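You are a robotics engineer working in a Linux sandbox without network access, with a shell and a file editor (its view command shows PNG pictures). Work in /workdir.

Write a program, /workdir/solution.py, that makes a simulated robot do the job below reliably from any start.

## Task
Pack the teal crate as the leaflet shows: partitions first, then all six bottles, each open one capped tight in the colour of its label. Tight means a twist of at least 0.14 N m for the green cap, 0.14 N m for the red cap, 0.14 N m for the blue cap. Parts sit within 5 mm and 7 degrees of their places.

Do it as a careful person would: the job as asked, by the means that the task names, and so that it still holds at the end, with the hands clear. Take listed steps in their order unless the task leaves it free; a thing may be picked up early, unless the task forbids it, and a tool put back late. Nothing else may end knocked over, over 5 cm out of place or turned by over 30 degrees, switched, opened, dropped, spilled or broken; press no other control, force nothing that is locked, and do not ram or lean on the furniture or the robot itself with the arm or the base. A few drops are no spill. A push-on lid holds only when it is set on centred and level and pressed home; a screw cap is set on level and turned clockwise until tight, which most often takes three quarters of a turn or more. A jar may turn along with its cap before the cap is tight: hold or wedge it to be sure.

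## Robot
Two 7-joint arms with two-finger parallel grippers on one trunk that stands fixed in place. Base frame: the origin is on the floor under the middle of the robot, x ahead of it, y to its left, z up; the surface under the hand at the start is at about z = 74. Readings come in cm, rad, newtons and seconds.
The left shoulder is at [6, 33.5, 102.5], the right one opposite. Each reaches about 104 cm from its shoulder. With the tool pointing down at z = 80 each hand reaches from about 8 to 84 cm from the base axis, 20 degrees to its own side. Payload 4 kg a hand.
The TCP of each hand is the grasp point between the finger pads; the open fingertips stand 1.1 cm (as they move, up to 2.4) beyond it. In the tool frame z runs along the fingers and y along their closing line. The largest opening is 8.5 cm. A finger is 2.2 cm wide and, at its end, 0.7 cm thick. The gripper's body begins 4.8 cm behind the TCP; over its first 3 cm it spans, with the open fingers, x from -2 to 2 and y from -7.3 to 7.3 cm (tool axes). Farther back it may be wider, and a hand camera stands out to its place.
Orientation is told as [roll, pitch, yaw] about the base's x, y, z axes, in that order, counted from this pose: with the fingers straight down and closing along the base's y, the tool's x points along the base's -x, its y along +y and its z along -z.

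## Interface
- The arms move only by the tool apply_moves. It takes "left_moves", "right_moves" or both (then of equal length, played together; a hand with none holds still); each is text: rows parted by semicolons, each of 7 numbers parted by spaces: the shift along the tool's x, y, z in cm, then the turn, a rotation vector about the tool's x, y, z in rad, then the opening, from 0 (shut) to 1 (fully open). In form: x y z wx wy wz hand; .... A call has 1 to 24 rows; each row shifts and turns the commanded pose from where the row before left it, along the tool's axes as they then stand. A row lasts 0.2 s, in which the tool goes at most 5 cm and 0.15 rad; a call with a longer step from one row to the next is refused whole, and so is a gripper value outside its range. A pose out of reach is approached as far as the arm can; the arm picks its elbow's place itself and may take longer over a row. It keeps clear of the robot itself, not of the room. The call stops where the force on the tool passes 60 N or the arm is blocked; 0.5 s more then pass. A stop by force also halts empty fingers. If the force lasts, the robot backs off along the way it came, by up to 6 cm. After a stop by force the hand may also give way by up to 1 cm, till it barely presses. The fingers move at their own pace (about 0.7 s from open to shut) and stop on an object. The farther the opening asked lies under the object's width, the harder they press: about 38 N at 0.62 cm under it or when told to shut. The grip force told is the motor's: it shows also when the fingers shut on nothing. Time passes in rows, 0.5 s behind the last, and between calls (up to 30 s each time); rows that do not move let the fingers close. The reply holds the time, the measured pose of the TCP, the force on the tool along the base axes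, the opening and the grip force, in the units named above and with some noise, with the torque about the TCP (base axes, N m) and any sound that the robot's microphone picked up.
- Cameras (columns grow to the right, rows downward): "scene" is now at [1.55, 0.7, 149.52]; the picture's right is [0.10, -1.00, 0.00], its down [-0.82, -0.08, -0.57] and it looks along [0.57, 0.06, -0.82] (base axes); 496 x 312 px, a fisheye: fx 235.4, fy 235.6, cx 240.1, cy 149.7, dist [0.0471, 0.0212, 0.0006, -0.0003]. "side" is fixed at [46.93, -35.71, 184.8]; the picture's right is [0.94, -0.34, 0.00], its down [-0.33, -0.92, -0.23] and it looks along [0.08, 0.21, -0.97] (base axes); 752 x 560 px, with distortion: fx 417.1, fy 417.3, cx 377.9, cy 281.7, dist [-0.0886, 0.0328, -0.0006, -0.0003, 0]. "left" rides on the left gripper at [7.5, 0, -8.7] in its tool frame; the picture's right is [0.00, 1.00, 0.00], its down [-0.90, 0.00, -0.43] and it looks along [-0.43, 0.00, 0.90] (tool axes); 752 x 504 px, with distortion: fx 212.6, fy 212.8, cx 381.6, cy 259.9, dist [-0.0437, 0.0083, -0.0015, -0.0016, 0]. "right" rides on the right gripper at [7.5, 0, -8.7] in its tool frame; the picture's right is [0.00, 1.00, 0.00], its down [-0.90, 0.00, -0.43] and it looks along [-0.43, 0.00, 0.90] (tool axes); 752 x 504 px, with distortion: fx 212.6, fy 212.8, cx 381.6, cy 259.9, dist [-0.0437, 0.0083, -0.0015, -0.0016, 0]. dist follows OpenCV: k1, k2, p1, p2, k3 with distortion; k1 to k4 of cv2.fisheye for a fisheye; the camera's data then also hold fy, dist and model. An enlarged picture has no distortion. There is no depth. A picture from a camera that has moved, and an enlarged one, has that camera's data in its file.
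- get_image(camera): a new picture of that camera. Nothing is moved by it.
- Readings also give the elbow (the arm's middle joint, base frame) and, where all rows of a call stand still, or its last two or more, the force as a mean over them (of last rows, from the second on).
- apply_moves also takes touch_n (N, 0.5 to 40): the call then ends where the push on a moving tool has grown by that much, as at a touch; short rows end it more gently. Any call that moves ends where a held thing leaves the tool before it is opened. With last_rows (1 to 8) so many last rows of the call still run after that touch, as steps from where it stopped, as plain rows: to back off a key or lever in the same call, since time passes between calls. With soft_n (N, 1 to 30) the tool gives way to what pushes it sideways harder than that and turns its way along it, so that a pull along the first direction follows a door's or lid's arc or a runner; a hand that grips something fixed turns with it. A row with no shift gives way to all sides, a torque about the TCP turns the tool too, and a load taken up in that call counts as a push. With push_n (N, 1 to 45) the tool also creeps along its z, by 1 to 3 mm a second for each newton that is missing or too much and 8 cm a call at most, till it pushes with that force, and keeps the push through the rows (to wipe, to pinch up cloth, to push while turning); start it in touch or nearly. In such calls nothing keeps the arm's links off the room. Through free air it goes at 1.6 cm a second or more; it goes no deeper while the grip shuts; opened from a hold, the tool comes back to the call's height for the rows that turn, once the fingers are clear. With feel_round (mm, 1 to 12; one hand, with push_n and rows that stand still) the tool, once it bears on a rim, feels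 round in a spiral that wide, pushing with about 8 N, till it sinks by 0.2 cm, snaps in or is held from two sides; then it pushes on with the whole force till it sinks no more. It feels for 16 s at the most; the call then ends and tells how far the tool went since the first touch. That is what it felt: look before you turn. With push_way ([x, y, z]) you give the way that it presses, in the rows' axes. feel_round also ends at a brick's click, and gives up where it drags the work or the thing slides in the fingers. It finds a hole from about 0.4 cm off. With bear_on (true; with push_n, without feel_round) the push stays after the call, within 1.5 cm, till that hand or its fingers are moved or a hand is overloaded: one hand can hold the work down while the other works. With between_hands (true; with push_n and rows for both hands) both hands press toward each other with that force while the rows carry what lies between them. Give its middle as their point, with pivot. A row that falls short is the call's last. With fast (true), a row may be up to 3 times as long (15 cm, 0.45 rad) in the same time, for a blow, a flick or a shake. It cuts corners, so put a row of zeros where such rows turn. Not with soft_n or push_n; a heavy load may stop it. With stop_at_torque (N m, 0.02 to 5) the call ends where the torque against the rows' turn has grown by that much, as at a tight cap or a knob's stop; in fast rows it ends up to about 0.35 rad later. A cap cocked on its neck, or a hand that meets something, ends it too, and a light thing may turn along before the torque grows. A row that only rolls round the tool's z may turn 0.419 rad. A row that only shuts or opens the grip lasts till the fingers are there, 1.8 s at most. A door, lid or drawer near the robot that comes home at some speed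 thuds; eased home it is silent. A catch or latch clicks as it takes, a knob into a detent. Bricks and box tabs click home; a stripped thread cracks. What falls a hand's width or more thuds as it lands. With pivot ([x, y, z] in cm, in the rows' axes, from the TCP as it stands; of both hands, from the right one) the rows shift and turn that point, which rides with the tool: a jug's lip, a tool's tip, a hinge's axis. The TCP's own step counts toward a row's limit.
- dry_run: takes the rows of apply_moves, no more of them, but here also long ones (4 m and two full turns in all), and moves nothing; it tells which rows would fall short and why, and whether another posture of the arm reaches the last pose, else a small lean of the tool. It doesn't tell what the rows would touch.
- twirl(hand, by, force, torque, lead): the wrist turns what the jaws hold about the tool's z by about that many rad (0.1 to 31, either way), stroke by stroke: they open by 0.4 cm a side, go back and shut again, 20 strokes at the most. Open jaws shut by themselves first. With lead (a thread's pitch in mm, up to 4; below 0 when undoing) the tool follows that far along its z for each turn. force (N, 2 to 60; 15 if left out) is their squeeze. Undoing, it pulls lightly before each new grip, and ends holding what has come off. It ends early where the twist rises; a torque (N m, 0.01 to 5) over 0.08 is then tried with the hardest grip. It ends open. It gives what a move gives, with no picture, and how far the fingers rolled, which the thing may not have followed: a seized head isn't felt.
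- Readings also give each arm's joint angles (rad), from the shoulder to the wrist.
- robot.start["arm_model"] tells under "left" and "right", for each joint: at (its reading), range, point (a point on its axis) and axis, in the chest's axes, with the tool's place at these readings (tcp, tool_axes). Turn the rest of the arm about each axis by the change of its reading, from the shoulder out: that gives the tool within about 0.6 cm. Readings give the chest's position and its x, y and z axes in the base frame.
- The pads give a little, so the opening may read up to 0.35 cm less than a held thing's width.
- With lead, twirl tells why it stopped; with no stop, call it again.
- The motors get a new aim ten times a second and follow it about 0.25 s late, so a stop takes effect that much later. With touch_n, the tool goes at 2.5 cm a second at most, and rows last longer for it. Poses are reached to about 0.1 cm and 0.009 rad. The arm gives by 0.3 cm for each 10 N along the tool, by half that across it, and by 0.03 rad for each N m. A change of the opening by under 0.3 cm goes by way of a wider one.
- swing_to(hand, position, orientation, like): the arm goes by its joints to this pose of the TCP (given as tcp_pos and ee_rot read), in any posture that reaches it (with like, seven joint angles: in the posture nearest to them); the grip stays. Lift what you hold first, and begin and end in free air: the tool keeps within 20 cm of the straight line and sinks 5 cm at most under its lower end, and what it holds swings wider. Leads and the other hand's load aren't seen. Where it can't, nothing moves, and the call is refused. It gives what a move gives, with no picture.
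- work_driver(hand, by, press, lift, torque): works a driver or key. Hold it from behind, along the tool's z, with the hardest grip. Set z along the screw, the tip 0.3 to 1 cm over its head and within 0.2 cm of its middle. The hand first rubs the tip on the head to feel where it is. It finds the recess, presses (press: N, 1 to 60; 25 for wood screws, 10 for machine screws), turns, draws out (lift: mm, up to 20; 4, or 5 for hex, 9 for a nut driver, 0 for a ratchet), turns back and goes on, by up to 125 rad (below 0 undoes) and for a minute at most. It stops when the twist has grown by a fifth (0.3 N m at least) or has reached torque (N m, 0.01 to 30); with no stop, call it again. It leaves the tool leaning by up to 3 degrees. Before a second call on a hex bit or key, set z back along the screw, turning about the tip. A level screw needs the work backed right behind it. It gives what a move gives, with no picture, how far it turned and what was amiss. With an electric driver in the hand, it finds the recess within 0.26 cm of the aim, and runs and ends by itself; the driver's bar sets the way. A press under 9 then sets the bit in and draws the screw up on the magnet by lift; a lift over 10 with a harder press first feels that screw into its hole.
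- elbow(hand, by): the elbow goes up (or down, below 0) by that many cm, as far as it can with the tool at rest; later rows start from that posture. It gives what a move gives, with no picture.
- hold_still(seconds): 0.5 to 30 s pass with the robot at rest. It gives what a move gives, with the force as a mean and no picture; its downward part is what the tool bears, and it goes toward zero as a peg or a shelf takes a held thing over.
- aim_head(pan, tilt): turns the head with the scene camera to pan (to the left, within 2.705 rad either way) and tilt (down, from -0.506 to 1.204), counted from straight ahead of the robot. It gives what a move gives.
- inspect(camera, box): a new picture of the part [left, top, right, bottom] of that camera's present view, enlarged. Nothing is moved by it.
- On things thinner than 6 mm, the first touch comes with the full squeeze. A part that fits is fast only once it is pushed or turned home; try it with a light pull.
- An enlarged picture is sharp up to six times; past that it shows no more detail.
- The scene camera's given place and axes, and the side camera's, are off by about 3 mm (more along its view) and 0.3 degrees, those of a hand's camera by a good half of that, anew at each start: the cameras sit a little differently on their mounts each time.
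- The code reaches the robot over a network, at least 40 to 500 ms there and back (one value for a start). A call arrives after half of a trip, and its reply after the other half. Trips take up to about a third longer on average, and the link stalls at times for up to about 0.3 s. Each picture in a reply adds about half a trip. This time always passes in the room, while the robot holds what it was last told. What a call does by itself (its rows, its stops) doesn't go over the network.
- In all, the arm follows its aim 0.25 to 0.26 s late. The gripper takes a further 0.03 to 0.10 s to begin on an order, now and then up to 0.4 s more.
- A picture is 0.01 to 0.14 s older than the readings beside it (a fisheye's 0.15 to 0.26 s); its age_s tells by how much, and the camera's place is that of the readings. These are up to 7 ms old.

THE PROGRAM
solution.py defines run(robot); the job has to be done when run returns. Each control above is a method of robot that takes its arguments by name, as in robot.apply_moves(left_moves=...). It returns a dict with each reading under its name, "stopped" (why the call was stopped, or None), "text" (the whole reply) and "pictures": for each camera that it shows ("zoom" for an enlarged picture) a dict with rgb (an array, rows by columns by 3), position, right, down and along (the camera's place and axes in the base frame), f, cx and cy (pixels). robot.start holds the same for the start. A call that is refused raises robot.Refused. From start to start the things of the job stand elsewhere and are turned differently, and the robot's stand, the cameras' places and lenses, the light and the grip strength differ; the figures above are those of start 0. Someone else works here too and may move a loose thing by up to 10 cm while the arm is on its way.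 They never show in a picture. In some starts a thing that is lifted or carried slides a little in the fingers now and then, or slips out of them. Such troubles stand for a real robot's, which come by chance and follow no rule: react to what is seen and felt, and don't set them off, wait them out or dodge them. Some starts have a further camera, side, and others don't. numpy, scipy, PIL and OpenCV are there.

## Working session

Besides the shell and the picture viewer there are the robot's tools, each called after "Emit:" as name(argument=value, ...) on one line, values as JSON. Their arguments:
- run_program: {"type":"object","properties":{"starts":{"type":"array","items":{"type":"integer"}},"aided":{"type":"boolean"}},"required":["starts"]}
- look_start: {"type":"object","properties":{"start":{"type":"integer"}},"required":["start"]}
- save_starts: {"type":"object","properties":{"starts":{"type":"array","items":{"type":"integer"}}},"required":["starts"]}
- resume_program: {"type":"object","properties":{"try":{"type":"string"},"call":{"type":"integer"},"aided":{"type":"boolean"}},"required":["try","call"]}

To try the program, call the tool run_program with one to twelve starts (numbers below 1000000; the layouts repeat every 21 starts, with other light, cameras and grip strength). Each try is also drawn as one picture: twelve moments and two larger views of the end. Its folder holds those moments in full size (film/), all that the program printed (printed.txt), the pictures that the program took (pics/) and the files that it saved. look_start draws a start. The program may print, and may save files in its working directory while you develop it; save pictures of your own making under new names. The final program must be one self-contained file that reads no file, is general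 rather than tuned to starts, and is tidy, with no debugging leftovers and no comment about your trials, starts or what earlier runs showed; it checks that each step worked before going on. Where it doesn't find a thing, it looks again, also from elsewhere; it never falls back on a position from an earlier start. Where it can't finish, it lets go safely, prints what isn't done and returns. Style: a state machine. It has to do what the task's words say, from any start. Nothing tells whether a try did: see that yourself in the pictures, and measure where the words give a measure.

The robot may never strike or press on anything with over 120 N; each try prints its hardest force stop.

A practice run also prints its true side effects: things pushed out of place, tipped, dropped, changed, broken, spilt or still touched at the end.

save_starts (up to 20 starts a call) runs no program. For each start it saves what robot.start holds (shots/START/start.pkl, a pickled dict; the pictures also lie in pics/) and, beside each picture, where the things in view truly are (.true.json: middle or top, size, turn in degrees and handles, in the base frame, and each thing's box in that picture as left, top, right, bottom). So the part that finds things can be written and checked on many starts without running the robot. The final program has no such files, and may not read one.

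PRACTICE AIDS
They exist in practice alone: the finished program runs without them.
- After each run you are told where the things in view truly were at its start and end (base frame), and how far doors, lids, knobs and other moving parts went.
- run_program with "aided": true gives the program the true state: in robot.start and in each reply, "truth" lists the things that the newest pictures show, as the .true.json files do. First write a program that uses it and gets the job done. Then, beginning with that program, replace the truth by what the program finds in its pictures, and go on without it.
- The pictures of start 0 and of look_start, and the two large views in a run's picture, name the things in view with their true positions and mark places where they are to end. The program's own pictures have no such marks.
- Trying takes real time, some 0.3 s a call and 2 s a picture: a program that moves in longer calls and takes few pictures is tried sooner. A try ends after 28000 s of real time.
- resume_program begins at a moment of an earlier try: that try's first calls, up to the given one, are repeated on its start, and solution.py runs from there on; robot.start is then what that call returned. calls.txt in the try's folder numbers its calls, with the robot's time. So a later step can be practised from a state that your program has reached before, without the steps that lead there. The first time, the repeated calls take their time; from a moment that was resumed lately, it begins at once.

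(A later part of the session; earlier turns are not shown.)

Emit:
run_program(starts=[105,106,107,108,109,110,111,112,113,114,115], aided=true)

```text
start 105: the program ran to its end; ended at 873 s after 336 calls; force stops 0; side effects: none; picture: runs/021_start105/film.png
truly, at the start (base frame, cm): refill crate middle [55.8, -3.1, 77.4], turned 141.0 degrees; long partition middle [75.5, 20.3, 77.6], turned -70.0 degrees; short partition middle [67.7, 19.6, 77.6], turned -70.0 degrees; short partition middle [72.6, 17.1, 77.6], turned -70.0 degrees; ketchup bottle middle [60.2, 41.1, 81.2], turned 128.0 degrees; fish sauce bottle middle [54.9, -24.5, 81.2], turned 137.0 degrees; chilli sauce bottle middle [51.1, 17.9, 81.2], turned -31.0 degrees; vinegar bottle middle [84.9, -32.2, 81.0], turned -37.0 degrees; soy sauce bottle middle [73.0, 2.9, 81.0], turned -70.0 degrees; cooking oil bottle middle [68.8, -50.3, 81.0], turned 22.0 degrees; green cap middle [62.3, -44.9, 74.8], turned -9.0 degrees; red cap middle [49.7, -37.0, 74.8], turned 55.0 degrees; blue cap middle [71.3, -4.7, 74.8], turned -30.0 degrees; partition holder middle [72.0, 19.0, 75.0], turned -70.0 degrees
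truly, at the end (base frame, cm): refill crate middle [55.8, -3.1, 77.4], turned 141.0 degrees; long partition middle [55.8, -3.0, 77.5], turned -39.0 degrees; short partition middle [58.9, 14.8, 74.1], turned -13.0 degrees; short partition middle [72.7, 17.3, 77.6], turned -69.0 degrees; ketchup bottle middle [60.2, 41.1, 81.2], turned 128.0 degrees; fish sauce bottle middle [54.9, -24.5, 81.2], turned 137.0 degrees; chilli sauce bottle middle [51.1, 17.9, 81.2], turned -31.0 degrees; vinegar bottle middle [84.9, -32.2, 81.0], turned -37.0 degrees; soy sauce bottle middle [73.0, 2.9, 81.0], turned -70.0 degrees; cooking oil bottle middle [68.8, -50.3, 81.0], turned 22.0 degrees; green cap middle [62.3, -44.9, 74.8], turned -9.0 degrees; red cap middle [49.7, -37.0, 74.8], turned 55.0 degrees; blue cap middle [71.3, -4.7, 74.8], turned -30.0 degrees
Trouble with the long partition: dropped on purpose
Trouble with the first short partition: dropped on purpose
Trouble with the first short partition: the fingers of the left hand shut to 0.0 cm
Trouble with the first short partition: the first short partition is not where it was
Trouble with the first short partition: the left arm cannot swing there: it found no way there; nothing moved
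Trouble with the first short partition: the left arm cannot swing there: it found no way there; nothing moved
Not done: the first short partition is not in its place; the second short partition is not in its place; the ketchup bottle is not in its place; the fish sauce bottle is not in its place; the chilli sauce bottle is not in its place; the vinegar bottle is not in its place; the soy sauce bottle is not in its place; the cooking oil bottle is not in its place; the green cap is not in its place; the red cap is not in its place; the blue cap is not in its place

start 106: the program ran to its end; ended at 681 s after 248 calls; force stops 0; side effects: none; picture: runs/021_start106/film.png
truly, at the start (base frame, cm): refill crate middle [55.7, 3.5, 77.4], turned -172.0 degrees; long partition middle [69.0, 28.9, 77.6], turned -78.0 degrees; short partition middle [61.2, 29.3, 77.6], turned -78.0 degrees; short partition middle [65.7, 26.2, 77.6], turned -78.0 degrees; ketchup bottle middle [47.7, 44.5, 81.2], turned -157.0 degrees; fish sauce bottle middle [47.9, 30.7, 81.2], turned 75.0 degrees; chilli sauce bottle middle [60.3, 48.7, 81.2], turned 154.0 degrees; vinegar bottle middle [56.8, -8.7, 81.0], turned -159.0 degrees; soy sauce bottle middle [54.6, -25.4, 81.0], turned 105.0 degrees; cooking oil bottle middle [49.3, -15.2, 81.0], turned 79.0 degrees; green cap middle [66.7, -8.0, 74.8], turned -23.0 degrees; red cap middle [74.4, -12.3, 74.8], turned -42.0 degrees; blue cap middle [73.0, -29.2, 74.8], turned 132.0 degrees; partition holder middle [65.3, 28.1, 75.0], turned -78.0 degrees
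truly, at the end (base frame, cm): refill crate middle [55.2, 3.0, 77.4], turned -170.0 degrees; long partition middle [60.7, 13.9, 74.1], turned -17.0 degrees; short partition middle [61.1, 29.3, 77.6], turned -78.0 degrees; short partition middle [65.6, 26.2, 77.6], turned -78.0 degrees; ketchup bottle middle [47.7, 44.5, 81.2], turned -157.0 degrees; fish sauce bottle middle [47.9, 30.7, 81.2], turned 75.0 degrees; chilli sauce bottle middle [60.3, 48.7, 81.2], turned 154.0 degrees; vinegar bottle middle [56.8, -8.7, 81.0], turned -159.0 degrees; soy sauce bottle middle [54.6, -25.4, 81.0], turned 105.0 degrees; cooking oil bottle middle [49.3, -15.2, 81.0], turned 79.0 degrees; green cap middle [66.7, -8.0, 74.8], turned -23.0 degrees; red cap middle [74.4, -12.3, 74.8], turned -42.0 degrees; blue cap middle [73.0, -29.2, 74.8], turned 132.0 degrees
Trouble with the long partition: dropped on purpose
Trouble with the long partition: the fingers of the left hand shut to 0.0 cm
Trouble with the long partition: the long partition is not where it was
Trouble with the long partition: the right arm cannot swing there: it found no way there; nothing moved
Trouble with the long partition: the right arm cannot swing there: it found no way there; nothing moved
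Not done: the long partition is not in its place; the first short partition is not in its place; the second short partition is not in its place; the ketchup bottle is not in its place; the fish sauce bottle is not in its place; the chilli sauce bottle is not in its place; the vinegar bottle is not in its place; the soy sauce bottle is not in its place; the cooking oil bottle is not in its place; the green cap is not in its place; the red cap is not in its place; the blue cap is not in its place

start 107: the program ran to its end; ended at 614 s after 265 calls; force stops 0; side effects: sealed chilli sauce is still touched; picture: runs/021_start107/film.png
truly, at the start (base frame, cm): refill crate middle [67.9, -2.0, 77.4], turned 170.0 degrees; long partition middle [72.6, 16.9, 77.6], turned -104.0 degrees; short partition middle [65.7, 20.7, 77.6], turned -104.0 degrees; short partition middle [68.4, 15.9, 77.6], turned -104.0 degrees; ketchup bottle middle [76.0, 37.9, 81.2], turned 27.0 degrees; fish sauce bottle middle [52.5, 20.3, 81.2], turned 46.0 degrees; chilli sauce bottle middle [54.3, 34.3, 81.2], turned -7.0 degrees; vinegar bottle middle [57.2, -53.6, 81.0], turned -36.0 degrees; soy sauce bottle middle [75.9, -22.5, 81.0], turned -3.0 degrees; cooking oil bottle middle [66.2, -41.0, 81.0], turned -145.0 degrees; green cap middle [46.3, -32.0, 74.8], turned -6.0 degrees; red cap middle [57.6, -39.6, 74.8], turned 29.0 degrees; blue cap middle [79.5, -38.3, 74.8], turned 67.0 degrees; partition holder middle [68.9, 17.8, 75.0], turned -104.0 degrees
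truly, at the end (base frame, cm): refill crate middle [67.9, -2.0, 77.4], turned 170.0 degrees; long partition middle [72.6, 16.9, 77.6], turned -104.0 degrees; short partition middle [65.7, 20.7, 77.6], turned -104.0 degrees; short partition middle [68.4, 15.8, 77.6], turned -104.0 degrees; ketchup bottle middle [53.9, -13.0, 81.2], turned -141.0 degrees; fish sauce bottle middle [53.0, 15.3, 81.2], turned 46.0 degrees; chilli sauce bottle middle [59.8, 29.3, 110.1], turned -127.0 degrees; vinegar bottle middle [57.2, -53.6, 81.0], turned -36.0 degrees; soy sauce bottle middle [75.9, -22.5, 81.0], turned -3.0 degrees; cooking oil bottle middle [66.2, -41.0, 81.0], turned -145.0 degrees; green cap middle [46.3, -32.0, 74.8], turned -6.0 degrees; red cap middle [57.6, -39.6, 74.8], turned 29.0 degrees; blue cap middle [79.5, -38.3, 74.8], turned 67.0 degrees; partition holder middle [68.9, 17.8, 75.0], turned -104.0 degrees
Trouble with the ketchup bottle: dropped on purpose
Trouble with the fish sauce bottle: dropped on purpose
Trouble with the chilli sauce bottle: dropped on purpose
Trouble with the chilli sauce bottle: the left hand did not get through: stopped in row 16 (left hand): the held thing left the tool; the commanded pose is now the measured one
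Trouble with the chilli sauce bottle: the left arm cannot swing there: it found no way there; nothing moved
Trouble with the chilli sauce bottle: the left arm cannot swing there: it found no way there; nothing moved
Trouble with the chilli sauce bottle: the left arm cannot swing there: it found no way there; nothing moved
Trouble with the chilli sauce bottle: the left arm cannot swing there: it found no way there; nothing moved
Trouble with the chilli sauce bottle: the left arm cannot swing there: it found no way there; nothing moved
Trouble with the chilli sauce bottle: the left arm cannot swing there: it found no way there; nothing moved
The hands could not be parked: the left arm cannot swing there: it found no way there; nothing moved
Not done: the long partition is not in its place; the first short partition is not in its place; the second short partition is not in its place; the ketchup bottle is not in its place; the fish sauce bottle is not in its place; the chilli sauce bottle is not in its place; the vinegar bottle is not in its place; the soy sauce bottle is not in its place; the cooking oil bottle is not in its place; the green cap is not in its place; the red cap is not in its place; the blue cap is not in its place

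start 108: the program ran to its end; ended at 380 s after 157 calls; force stops 0; side effects: partition long is still touched; picture: runs/021_start108/film.png
truly, at the start (base frame, cm): refill crate middle [67.5, -11.5, 77.4], turned -168.0 degrees; long partition middle [73.4, 14.9, 77.6], turned -89.0 degrees; short partition middle [65.8, 16.7, 77.6], turned -89.0 degrees; short partition middle [69.7, 12.8, 77.6], turned -89.0 degrees; ketchup bottle middle [58.8, 10.6, 81.2], turned -128.0 degrees; fish sauce bottle middle [49.6, -3.8, 81.2], turned -66.0 degrees; chilli sauce bottle middle [52.2, 28.9, 81.2], turned 166.0 degrees; vinegar bottle middle [68.2, -24.5, 81.0], turned 8.0 degrees; soy sauce bottle middle [51.0, -14.4, 81.0], turned -23.0 degrees; cooking oil bottle middle [59.1, -32.2, 81.0], turned 57.0 degrees; green cap middle [54.1, -54.6, 74.8], turned -40.0 degrees; red cap middle [73.9, -31.8, 74.8], turned 58.0 degrees; blue cap middle [76.2, -56.9, 74.8], turned 51.0 degrees; partition holder middle [69.6, 14.8, 75.0], turned -89.0 degrees
truly, at the end (base frame, cm): refill crate middle [67.5, -11.5, 77.4], turned -168.0 degrees; long partition middle [46.9, 6.1, 112.5], turned -100.0 degrees; short partition middle [65.7, 16.7, 77.6], turned -89.0 degrees; short partition middle [69.4, 13.1, 77.6], turned -89.0 degrees; ketchup bottle middle [58.8, 10.6, 81.2], turned -128.0 degrees; fish sauce bottle middle [49.6, -3.8, 81.2], turned -66.0 degrees; chilli sauce bottle middle [52.2, 28.9, 81.2], turned 166.0 degrees; vinegar bottle middle [68.2, -24.5, 81.0], turned 8.0 degrees; soy sauce bottle middle [51.0, -14.4, 81.0], turned -23.0 degrees; cooking oil bottle middle [59.1, -32.2, 81.0], turned 57.0 degrees; green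 cap middle [54.1, -54.6, 74.8], turned -40.0 degrees; red cap middle [73.9, -31.8, 74.8], turned 58.0 degrees; blue cap middle [76.2, -56.9, 74.8], turned 51.0 degrees; partition holder middle [69.6, 14.8, 75.0], turned -89.0 degrees
Trouble with the long partition: dropped on purpose
Trouble with the long partition: the left arm cannot swing there: it found no way there; nothing moved
Trouble with the long partition: the left arm cannot swing there: it found no way there; nothing moved
Trouble with the long partition: the left arm cannot swing there: it found no way there; nothing moved
Trouble with the long partition: the left arm cannot swing there: it found no way there; nothing moved
Trouble with the long partition: the left arm cannot swing there: it found no way there; nothing moved
Trouble with the long partition: the left arm cannot swing there: it found no way there; nothing moved
Trouble with the long partition: the left arm cannot swing there: it found no way there; nothing moved
The hands could not be parked: the left arm cannot swing there: it found no way there; nothing moved
Not done: the long partition is not in its place; the first short partition is not in its place; the second short partition is not in its place; the ketchup bottle is not in its place; the fish sauce bottle is not in its place; the chilli sauce bottle is not in its place; the vinegar bottle is not in its place; the soy sauce bottle is not in its place; the cooking oil bottle is not in its place; the green cap is not in its place; the red cap is not in its place; the blue cap is not in its place

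start 109: the program ran to its end; ended at 695 s after 281 calls; force stops 0; side effects: none; picture: runs/021_start109/film.png
truly, at the start (base frame, cm): refill crate middle [59.8, -2.6, 77.4], turned 92.0 degrees; long partition middle [75.5, 30.7, 77.6], turned -80.0 degrees; short partition middle [67.7, 31.4, 77.6], turned -80.0 degrees; short partition middle [72.1, 28.1, 77.6], turned -80.0 degrees; ketchup bottle middle [60.3, 31.6, 81.2], turned -96.0 degrees; fish sauce bottle middle [47.5, 7.9, 81.2], turned 87.0 degrees; chilli sauce bottle middle [51.9, 39.5, 81.2], turned 103.0 degrees; vinegar bottle middle [52.9, -45.7, 81.0], turned -81.0 degrees; soy sauce bottle middle [52.8, -37.9, 81.0], turned -100.0 degrees; cooking oil bottle middle [62.9, -34.3, 81.0], turned -129.0 degrees; green cap middle [71.9, -45.8, 74.8], turned -8.0 degrees; red cap middle [63.4, -42.6, 74.8], turned 84.0 degrees; blue cap middle [51.6, -31.3, 74.8], turned 1.0 degrees; partition holder middle [71.8, 30.1, 75.0], turned -80.0 degrees
truly, at the end (base frame, cm): refill crate middle [59.8, -2.6, 77.4], turned 92.0 degrees; long partition middle [75.5, 30.7, 77.6], turned -80.0 degrees; short partition middle [67.7, 31.4, 77.6], turned -80.0 degrees; short partition middle [72.1, 28.1, 77.6], turned -80.0 degrees; ketchup bottle middle [60.3, 31.6, 81.2], turned -96.0 degrees; fish sauce bottle middle [47.5, 7.9, 81.2], turned 87.0 degrees; chilli sauce bottle middle [51.9, 39.5, 81.2], turned 103.0 degrees; vinegar bottle middle [52.9, -45.7, 81.0], turned -81.0 degrees; soy sauce bottle middle [52.8, -37.9, 81.0], turned -100.0 degrees; cooking oil bottle middle [62.9, -34.3, 81.0], turned -129.0 degrees; green cap middle [71.9, -45.8, 74.8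], turned -8.0 degrees; red cap middle [47.0, -19.2, 74.8], turned 25.0 degrees; blue cap middle [52.9, 20.0, 74.8], turned 29.0 degrees
Trouble with the green cap: the right arm cannot swing there: it found no way there; nothing moved
Trouble with the red cap: the left arm cannot swing there: it found no way there; nothing moved
Trouble with the red cap: the right arm cannot swing there: it found no way there; nothing moved
Trouble with the red cap: the right arm cannot swing there: it found no way there; nothing moved
Trouble with the blue cap: the left arm cannot swing there: it found no way there; nothing moved
Trouble with the blue cap: the left arm cannot swing there: it found no way there; nothing moved
Trouble with the blue cap: the left arm cannot swing there: it found no way there; nothing moved
Trouble with the blue cap: the left arm cannot swing there: it found no way there; nothing moved
Trouble with the blue cap: the left arm cannot swing there: it found no way there; nothing moved
Not done: the long partition is not in its place; the first short partition is not in its place; the second short partition is not in its place; the ketchup bottle is not in its place; the fish sauce bottle is not in its place; the chilli sauce bottle is not in its place; the vinegar bottle is not in its place; the soy sauce bottle is not in its place; the cooking oil bottle is not in its place; the green cap is not in its place; the red cap is not in its place; the blue cap is not in its place

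start 110: the program ran to its end; ended at 378 s after 164 calls; force stops 0; side effects: none; picture: runs/021_start110/film.png
truly, at the start (base frame, cm): refill crate middle [60.6, 1.9, 77.4], turned 33.0 degrees; long partition middle [67.5, 25.1, 77.6], turned -67.0 degrees; short partition middle [59.7, 24.0, 77.6], turned -67.0 degrees; short partition middle [64.8, 21.8, 77.6], turned -67.0 degrees; ketchup bottle middle [50.1, 32.6, 81.2], turned -50.0 degrees; fish sauce bottle middle [42.9, 8.7, 81.2], turned 73.0 degrees; chilli sauce bottle middle [46.8, 45.2, 81.2], turned -27.0 degrees; vinegar bottle middle [56.4, -18.3, 81.0], turned -176.0 degrees; soy sauce bottle middle [64.0, -32.9, 81.0], turned 68.0 degrees; cooking oil bottle middle [73.4, -14.5, 81.0], turned -71.0 degrees; green cap middle [44.5, -12.4, 74.8], turned -147.0 degrees; red cap middle [68.7, -23.5, 74.8], turned -57.0 degrees; blue cap middle [45.5, 1.0, 74.8], turned 23.0 degrees; partition holder middle [64.0, 23.6, 75.0], turned -67.0 degrees
truly, at the end (base frame, cm): refill crate middle [60.6, 1.9, 77.4], turned 33.0 degrees; long partition middle [67.5, 25.1, 77.6], turned -67.0 degrees; short partition middle [59.7, 24.0, 77.6], turned -67.0 degrees; short partition middle [64.8, 21.8, 77.6], turned -67.0 degrees; ketchup bottle middle [56.7, 17.4, 81.2], turned -45.0 degrees; fish sauce bottle middle [53.0, 12.6, 81.2], turned 73.0 degrees; chilli sauce bottle middle [51.5, 46.6, 81.2], turned -28.0 degrees; vinegar bottle middle [56.4, -18.3, 81.0], turned -176.0 degrees; soy sauce bottle middle [64.0, -32.9, 81.0], turned 68.0 degrees; cooking oil bottle middle [73.4, -14.5, 81.0], turned -71.0 degrees; green cap middle [44.5, -12.4, 74.8],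 turned -147.0 degrees; red cap middle [68.7, -23.5, 74.8], turned -57.0 degrees; blue cap middle [45.5, 1.0, 74.8], turned 23.0 degrees
Trouble with the ketchup bottle: dropped on purpose
Trouble with the fish sauce bottle: dropped on purpose
Trouble with the chilli sauce bottle: dropped on purpose
Not done: the long partition is not in its place; the first short partition is not in its place; the second short partition is not in its place; the ketchup bottle is not in its place; the fish sauce bottle is not in its place; the chilli sauce bottle is not in its place; the vinegar bottle is not in its place; the soy sauce bottle is not in its place; the cooking oil bottle is not in its place; the green cap is not in its place; the red cap is not in its place; the blue cap is not in its place

start 111: the program ran to its end; ended at 288 s after 120 calls; force stops 0; side effects: partition long is still touched; picture: runs/021_start111/film.png
truly, at the start (base frame, cm): refill crate middle [57.3, -8.5, 77.4], turned 18.0 degrees; long partition middle [72.9, 20.7, 77.6], turned -91.0 degrees; short partition middle [65.3, 22.9, 77.6], turned -91.0 degrees; short partition middle [69.1, 18.8, 77.6], turned -91.0 degrees; ketchup bottle middle [58.0, 15.5, 81.2], turned -94.0 degrees; fish sauce bottle middle [53.8, 6.0, 81.2], turned -81.0 degrees; chilli sauce bottle middle [60.6, 34.2, 81.2], turned -25.0 degrees; vinegar bottle middle [69.4, -49.7, 81.0], turned -75.0 degrees; soy sauce bottle middle [64.9, -23.4, 81.0], turned -10.0 degrees; cooking oil bottle middle [77.8, -27.6, 81.0], turned -179.0 degrees; green cap middle [52.3, -40.9, 74.8], turned -42.0 degrees; red cap middle [67.1, -38.9, 74.8], turned 170.0 degrees; blue cap middle [57.2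, -22.4, 74.8], turned 150.0 degrees; partition holder middle [69.1, 20.8, 75.0], turned -91.0 degrees; leaflet middle [87.2, 5.6, 87.3], turned -89.0 degrees
truly, at the end (base frame, cm): refill crate middle [57.3, -8.5, 77.4], turned 18.0 degrees; long partition middle [68.1, 17.9, 107.8], turned -94.0 degrees; short partition middle [65.3, 22.9, 77.6], turned -91.0 degrees; short partition middle [69.3, 18.8, 77.6], turned -91.0 degrees; ketchup bottle middle [58.0, 15.5, 81.2], turned -94.0 degrees; fish sauce bottle middle [53.8, 6.0, 81.2], turned -81.0 degrees; chilli sauce bottle middle [60.6, 34.2, 81.2], turned -25.0 degrees; vinegar bottle middle [69.4, -49.7, 81.0], turned -75.0 degrees; soy sauce bottle middle [64.9, -23.4, 81.0], turned -10.0 degrees; cooking oil bottle middle [77.8, -27.6, 81.0], turned -179.0 degrees; green cap middle [52.3, -40.9, 74.8], turned -42.0 degrees; red cap middle [67.1, -38.9, 74.8], turned 170.0 degrees; blue cap middle [57.2, -22.4, 74.8], turned 150.0 degrees; leaflet middle [87.2, 5.6, 87.3], turned -89.0 degrees; partition holder middle [69.1, 20.8, 75.0], turned -91.0 degrees
Trouble with the long partition: dropped on purpose
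Trouble with the long partition: the left arm cannot swing there: it found no way there; nothing moved
Trouble with the long partition: the left arm cannot swing there: it found no way there; nothing moved
Trouble with the long partition: the left arm cannot swing there: it found no way there; nothing moved
Trouble with the long partition: the left arm cannot swing there: it found no way there; nothing moved
Trouble with the long partition: the left arm cannot swing there: it found no way there; nothing moved
Trouble with the long partition: the left arm cannot swing there: it found no way there; nothing moved
Trouble with the long partition: the left arm cannot swing there: it found no way there; nothing moved
The hands could not be parked: the left arm cannot swing there: it found no way there; nothing moved
Not done: the long partition is not in its place; the first short partition is not in its place; the second short partition is not in its place; the ketchup bottle is not in its place; the fish sauce bottle is not in its place; the chilli sauce bottle is not in its place; the vinegar bottle is not in its place; the soy sauce bottle is not in its place; the cooking oil bottle is not in its place; the green cap is not in its place; the red cap is not in its place; the blue cap is not in its place

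start 112: the program ran to its end; ended at 845 s after 307 calls; force stops 0; side effects: none; picture: runs/021_start112/film.png
truly, at the start (base frame, cm): refill crate middle [55.3, 3.1, 77.4], turned -167.0 degrees; long partition middle [80.6, 29.7, 77.6], turned -87.0 degrees; short partition middle [72.9, 31.3, 77.6], turned -87.0 degrees; short partition middle [76.9, 27.5, 77.6], turned -87.0 degrees; ketchup bottle middle [60.0, 24.9, 81.2], turned -141.0 degrees; fish sauce bottle middle [64.9, -15.2, 81.2], turned -52.0 degrees; chilli sauce bottle middle [50.6, 34.8, 81.2], turned 65.0 degrees; vinegar bottle middle [64.3, -27.6, 81.0], turned 176.0 degrees; soy sauce bottle middle [78.2, -27.7, 81.0], turned 134.0 degrees; cooking oil bottle middle [75.0, -17.7, 81.0], turned 78.0 degrees; green cap middle [54.0, -15.7, 74.8], turned 15.0 degrees; red cap middle [47.7, -28.3, 74.8], turned 92.0 degrees; blue cap middle [72.9, -43.7, 74.8], turned 169.0 degrees; partition holder middle [76.8, 29.5, 75.0], turned -87.0 degrees
truly, at the end (base frame, cm): refill crate middle [55.3, 3.1, 77.4], turned -167.0 degrees; long partition middle [81.1, 27.6, 77.6], turned -86.0 degrees; short partition middle [73.3, 31.3, 77.6], turned -86.0 degrees; short partition middle [77.3, 28.0, 77.6], turned -86.0 degrees; ketchup bottle middle [60.0, 24.9, 81.2], turned -141.0 degrees; fish sauce bottle middle [64.9, -15.2, 81.2], turned -52.0 degrees; chilli sauce bottle middle [50.6, 34.8, 81.2], turned 65.0 degrees; vinegar bottle middle [64.3, -27.6, 81.0], turned 176.0 degrees; soy sauce bottle middle [78.2, -27.7, 81.0], turned 134.0 degrees; cooking oil bottle middle [75.0, -17.7, 81.0], turned 78.0 degrees; green cap middle [54.0, -15.7,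 74.8], turned 15.0 degrees; red cap middle [47.7, -28.3, 74.8], turned 92.0 degrees; blue cap middle [72.9, -43.7, 74.8], turned 169.0 degrees
Trouble with the long partition: dropped on purpose
Trouble with the long partition: the fingers met something on the way down
Trouble with the long partition: the left arm cannot swing there: it found no way there; nothing moved
Trouble with the long partition: the left arm cannot swing there: it found no way there; nothing moved
Trouble with the long partition: the left arm cannot swing there: it found no way there; nothing moved
Not done: the long partition is not in its place; the first short partition is not in its place; the second short partition is not in its place; the ketchup bottle is not in its place; the fish sauce bottle is not in its place; the chilli sauce bottle is not in its place; the vinegar bottle is not in its place; the soy sauce bottle is not in its place; the cooking oil bottle is not in its place; the green cap is not in its place; the red cap is not in its place; the blue cap is not in its place

start 113: the program ran to its end; ended at 725 s after 255 calls; force stops 0; side effects: none; picture: runs/021_start113/film.png
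truly, at the start (base frame, cm): refill crate middle [69.2, 3.3, 77.4], turned 92.0 degrees; long partition middle [78.2, 30.7, 77.6], turned -121.0 degrees; short partition middle [72.7, 36.3, 77.6], turned -121.0 degrees; short partition middle [73.9, 30.9, 77.6], turned -121.0 degrees; ketchup bottle middle [62.9, 17.9, 81.2], turned -173.0 degrees; fish sauce bottle middle [49.5, 12.0, 81.2], turned 34.0 degrees; chilli sauce bottle middle [52.0, 34.8, 81.2], turned 21.0 degrees; vinegar bottle middle [62.7, -39.1, 81.0], turned -1.0 degrees; soy sauce bottle middle [57.5, -19.5, 81.0], turned 76.0 degrees; cooking oil bottle middle [74.6, -20.5, 81.0], turned 8.0 degrees; green cap middle [64.3, -25.5, 74.8], turned 132.0 degrees; red cap middle [55.7, -28.2, 74.8], turned 84.0 degrees; blue cap middle [51.8, 3.6, 74.8], turned 105.0 degrees; partition holder middle [74.9, 32.6, 75.0], turned -121.0 degrees
truly, at the end (base frame, cm): refill crate middle [69.2, 3.3, 77.4], turned 92.0 degrees; long partition middle [78.2, 30.7, 77.6], turned -121.0 degrees; short partition middle [72.7, 36.3, 77.6], turned -121.0 degrees; short partition middle [73.9, 30.9, 77.6], turned -121.0 degrees; ketchup bottle middle [62.9, 17.9, 81.2], turned -173.0 degrees; fish sauce bottle middle [49.5, 12.0, 81.2], turned 34.0 degrees; chilli sauce bottle middle [52.0, 34.8, 81.2], turned 21.0 degrees; vinegar bottle middle [62.7, -39.1, 81.0], turned -1.0 degrees; soy sauce bottle middle [57.5, -19.5, 81.0], turned 76.0 degrees; cooking oil bottle middle [74.6, -20.5, 81.0], turned 8.0 degrees; green cap middle [62.0, -4.5, 75.6], turned -32.0 degrees; red cap middle [55.7, -28.2, 74.8], turned 84.0 degrees; blue cap middle [51.8, 3.6, 74.8], turned 105.0 degrees
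Trouble with the green cap: the green cap is not where it was
Trouble with the green cap: no hand can take it
Trouble with the green cap: no hand can take it
Trouble with the green cap: no hand can take it
Trouble with the red cap: the right arm cannot swing there: it found no way there; nothing moved
Trouble with the blue cap: the left arm cannot swing there: it found no way there; nothing moved
Not done: the long partition is not in its place; the first short partition is not in its place; the second short partition is not in its place; the ketchup bottle is not in its place; the fish sauce bottle is not in its place; the chilli sauce bottle is not in its place; the vinegar bottle is not in its place; the soy sauce bottle is not in its place; the cooking oil bottle is not in its place; the green cap is not in its place; the red cap is not in its place; the blue cap is not in its place

start 114: the program ran to its end; ended at 825 s after 332 calls; force stops 0; side effects: none; picture: runs/021_start114/film.png
truly, at the start (base frame, cm): refill crate middle [56.2, -22.0, 77.4], turned -83.0 degrees; long partition middle [69.1, 19.1, 77.6], turned -110.0 degrees; short partition middle [62.6, 23.6, 77.6], turned -110.0 degrees; short partition middle [64.8, 18.5, 77.6], turned -110.0 degrees; ketchup bottle middle [43.8, 6.4, 81.2], turned -41.0 degrees; fish sauce bottle middle [43.5, 18.7, 81.2], turned -90.0 degrees; chilli sauce bottle middle [53.0, 15.4, 81.2], turned 103.0 degrees; vinegar bottle middle [73.4, -45.5, 81.0], turned -5.0 degrees; soy sauce bottle middle [68.7, -24.0, 81.0], turned -30.0 degrees; cooking oil bottle middle [74.0, -16.5, 81.0], turned -103.0 degrees; green cap middle [67.4, -39.7, 74.8], turned 82.0 degrees; red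 cap middle [58.5, -48.3, 74.8], turned -166.0 degrees; blue cap middle [45.6, -4.2, 74.8], turned -8.0 degrees; partition holder middle [65.5, 20.4, 75.0], turned -110.0 degrees
truly, at the end (base frame, cm): refill crate middle [56.2, -22.0, 77.4], turned -83.0 degrees; long partition middle [56.2, -22.0, 77.5], turned -83.0 degrees; short partition middle [63.0, 23.1, 77.6], turned -108.0 degrees; short partition middle [67.7, 13.4, 76.1], turned -116.0 degrees; ketchup bottle middle [43.8, 6.4, 81.2], turned -41.0 degrees; fish sauce bottle middle [43.5, 18.7, 81.2], turned -90.0 degrees; chilli sauce bottle middle [53.0, 15.4, 81.2], turned 103.0 degrees; vinegar bottle middle [73.4, -45.5, 81.0], turned -5.0 degrees; soy sauce bottle middle [68.7, -24.0, 81.0], turned -30.0 degrees; cooking oil bottle middle [74.0, -16.5, 81.0], turned -103.0 degrees; green cap middle [67.4, -39.7, 74.8], turned 82.0 degrees; red cap middle [58.5, -48.3, 74.8], turned -166.0 degrees; blue cap middle [45.6, -4.2, 74.8], turned -8.0 degrees
Trouble with the long partition: dropped on purpose
Trouble with the first short partition: dropped on purpose
Trouble with the first short partition: the left arm cannot swing there: it found no way there; nothing moved
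Trouble with the first short partition: the left hand did not get through: stopped in row 17 (left hand): the held thing left the tool; the commanded pose is now the measured one
Trouble with the first short partition: the left arm cannot swing there: it found no way there; nothing moved
Trouble with the first short partition: the left arm cannot swing there: it found no way there; nothing moved
Not done: the first short partition is not in its place; the second short partition is not in its place; the ketchup bottle is not in its place; the fish sauce bottle is not in its place; the chilli sauce bottle is not in its place; the vinegar bottle is not in its place; the soy sauce bottle is not in its place; the cooking oil bottle is not in its place; the green cap is not in its place; the red cap is not in its place; the blue cap is not in its place

start 115: the program ran to its end; ended at 543 s after 239 calls; force stops 0; side effects: sealed chilli sauce is still touched; picture: runs/021_start115/film.png
truly, at the start (base frame, cm): refill crate middle [62.9, 4.1, 77.4], turned 99.0 degrees; long partition middle [72.7, 34.5, 77.6], turned -102.0 degrees; short partition middle [65.7, 38.0, 77.6], turned -102.0 degrees; short partition middle [68.6, 33.3, 77.6], turned -102.0 degrees; ketchup bottle middle [54.3, 48.6, 81.2], turned 123.0 degrees; fish sauce bottle middle [47.3, 24.9, 81.2], turned -160.0 degrees; chilli sauce bottle middle [48.9, 36.6, 81.2], turned -176.0 degrees; vinegar bottle middle [45.7, -15.2, 81.0], turned 117.0 degrees; soy sauce bottle middle [48.6, -1.3, 81.0], turned 47.0 degrees; cooking oil bottle middle [70.3, -16.8, 81.0], turned -129.0 degrees; green cap middle [57.0, -34.7, 74.8], turned -103.0 degrees; red cap middle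 [55.9, -14.7, 74.8], turned 86.0 degrees; blue cap middle [66.9, -9.9, 74.8], turned -76.0 degrees; partition holder middle [69.0, 35.3, 75.0], turned -102.0 degrees
truly, at the end (base frame, cm): refill crate middle [62.9, 4.1, 77.4], turned 99.0 degrees; long partition middle [72.7, 34.5, 77.6], turned -102.0 degrees; short partition middle [65.7, 38.0, 77.6], turned -102.0 degrees; short partition middle [68.6, 33.3, 77.6], turned -102.0 degrees; ketchup bottle middle [62.9, 24.0, 81.2], turned 120.0 degrees; fish sauce bottle middle [46.9, -28.3, 81.2], turned 97.0 degrees; chilli sauce bottle middle [51.5, 30.2, 110.3], turned -160.0 degrees; vinegar bottle middle [45.7, -15.2, 81.0], turned 117.0 degrees; soy sauce bottle middle [48.6, -1.3, 81.0], turned 47.0 degrees; cooking oil bottle middle [70.3, -16.8, 81.0], turned -129.0 degrees; green cap middle [57.0, -34.7, 74.8], turned -103.0 degrees; red cap middle [55.9, -14.7, 74.8], turned 86.0 degrees; blue cap middle [66.9, -9.9, 74.8], turned -76.0 degrees; partition holder middle [69.0, 35.3, 75.0], turned -102.0 degrees
Trouble with the ketchup bottle: dropped on purpose
Trouble with the fish sauce bottle: dropped on purpose
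Trouble with the chilli sauce bottle: dropped on purpose
Trouble with the chilli sauce bottle: the right arm cannot swing there: it found no way there; nothing moved
Trouble with the chilli sauce bottle: the right arm cannot swing there: it found no way there; nothing moved
Trouble with the chilli sauce bottle: the right arm cannot swing there: it found no way there; nothing moved
Trouble with the chilli sauce bottle: the right arm cannot swing there: it found no way there; nothing moved
Trouble with the chilli sauce bottle: the right arm cannot swing there: it found no way there; nothing moved
Trouble with the chilli sauce bottle: the right arm cannot swing there: it found no way there; nothing moved
Trouble with the chilli sauce bottle: the right arm cannot swing there: it found no way there; nothing moved
The hands could not be parked: the right arm cannot swing there: it found no way there; nothing moved
Not done: the long partition is not in its place; the first short partition is not in its place; the second short partition is not in its place; the ketchup bottle is not in its place; the fish sauce bottle is not in its place; the chilli sauce bottle is not in its place; the vinegar bottle is not in its place; the soy sauce bottle is not in its place; the cooking oil bottle is not in its place; the green cap is not in its place; the red cap is not in its place; the blue cap is not in its place
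```

```bash
cd /workdir && wc -l src/*.py && cat build.sh && ls dev runs | head -100
```

```text
   357 src/1_model.py
   230 src/2_arm.py
   301 src/3_sight.py
   228 src/3b_eyes.py
   301 src/4_plan.py
   128 src/4b_rescue.py
   549 src/5_job.py
  2094 total
#!/bin/sh
# ./build.sh [dev files...]
cd /workdir && cat src/1_model.py src/2_arm.py src/3_sight.py src/3b_eyes.py src/4_plan.py src/4b_rescue.py src/5_job.py "$@" > solution.py && python -c "import ast;ast.parse(open('solution.py').read())" && wc -l solution.py
dev:
aided_eyes.py
b_close.py
b_close2.py
b_fallen.py
b_rescue.py
b_survey.py
base0.py
collect.py
colstat.py
d1.py
dims.py
dims2.py
drop.py
drop_data.py
drop_modes.py
fake.py
inh.py
kin_test.py
logs.py
mk_close.py
mk_fallen.py
mk_survey.py
mont.py
moves.py
rect.py
s1.py
s2.py
s3.py
show.sh
sub.py
t2.py
t3.py
t_kin.py
t_plan.py
twists.py
two.sh
v1.py
v10.py
v2.py
v3.py
v4.py
v5.py
v6.py
v7.py
v8.py
v9.py
vis.py
w.py
watch.py

runs:
002_start0
003_start3
004_start0
005_start0
006_start0
007_start7
008_start7
009_start7
010_start7
011_start7
012_start7
013_start7
014_start0
015_start0
015_start1
015_start2
017_start21
017_start22
017_start23
017_start24
017_start25
017_start26
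017_start27
017_start28
017_start29
017_start30
017_start31
018_start0
018_start1
018_start3
018_start4
019_start63
019_start64
019_start65
019_start66
019_start67
019_start68
019_start69
019_start70
019_start71
019_start72
019_start73
020_start84
020_start85
020_start86
020_start87
020_start88
020_start89
```

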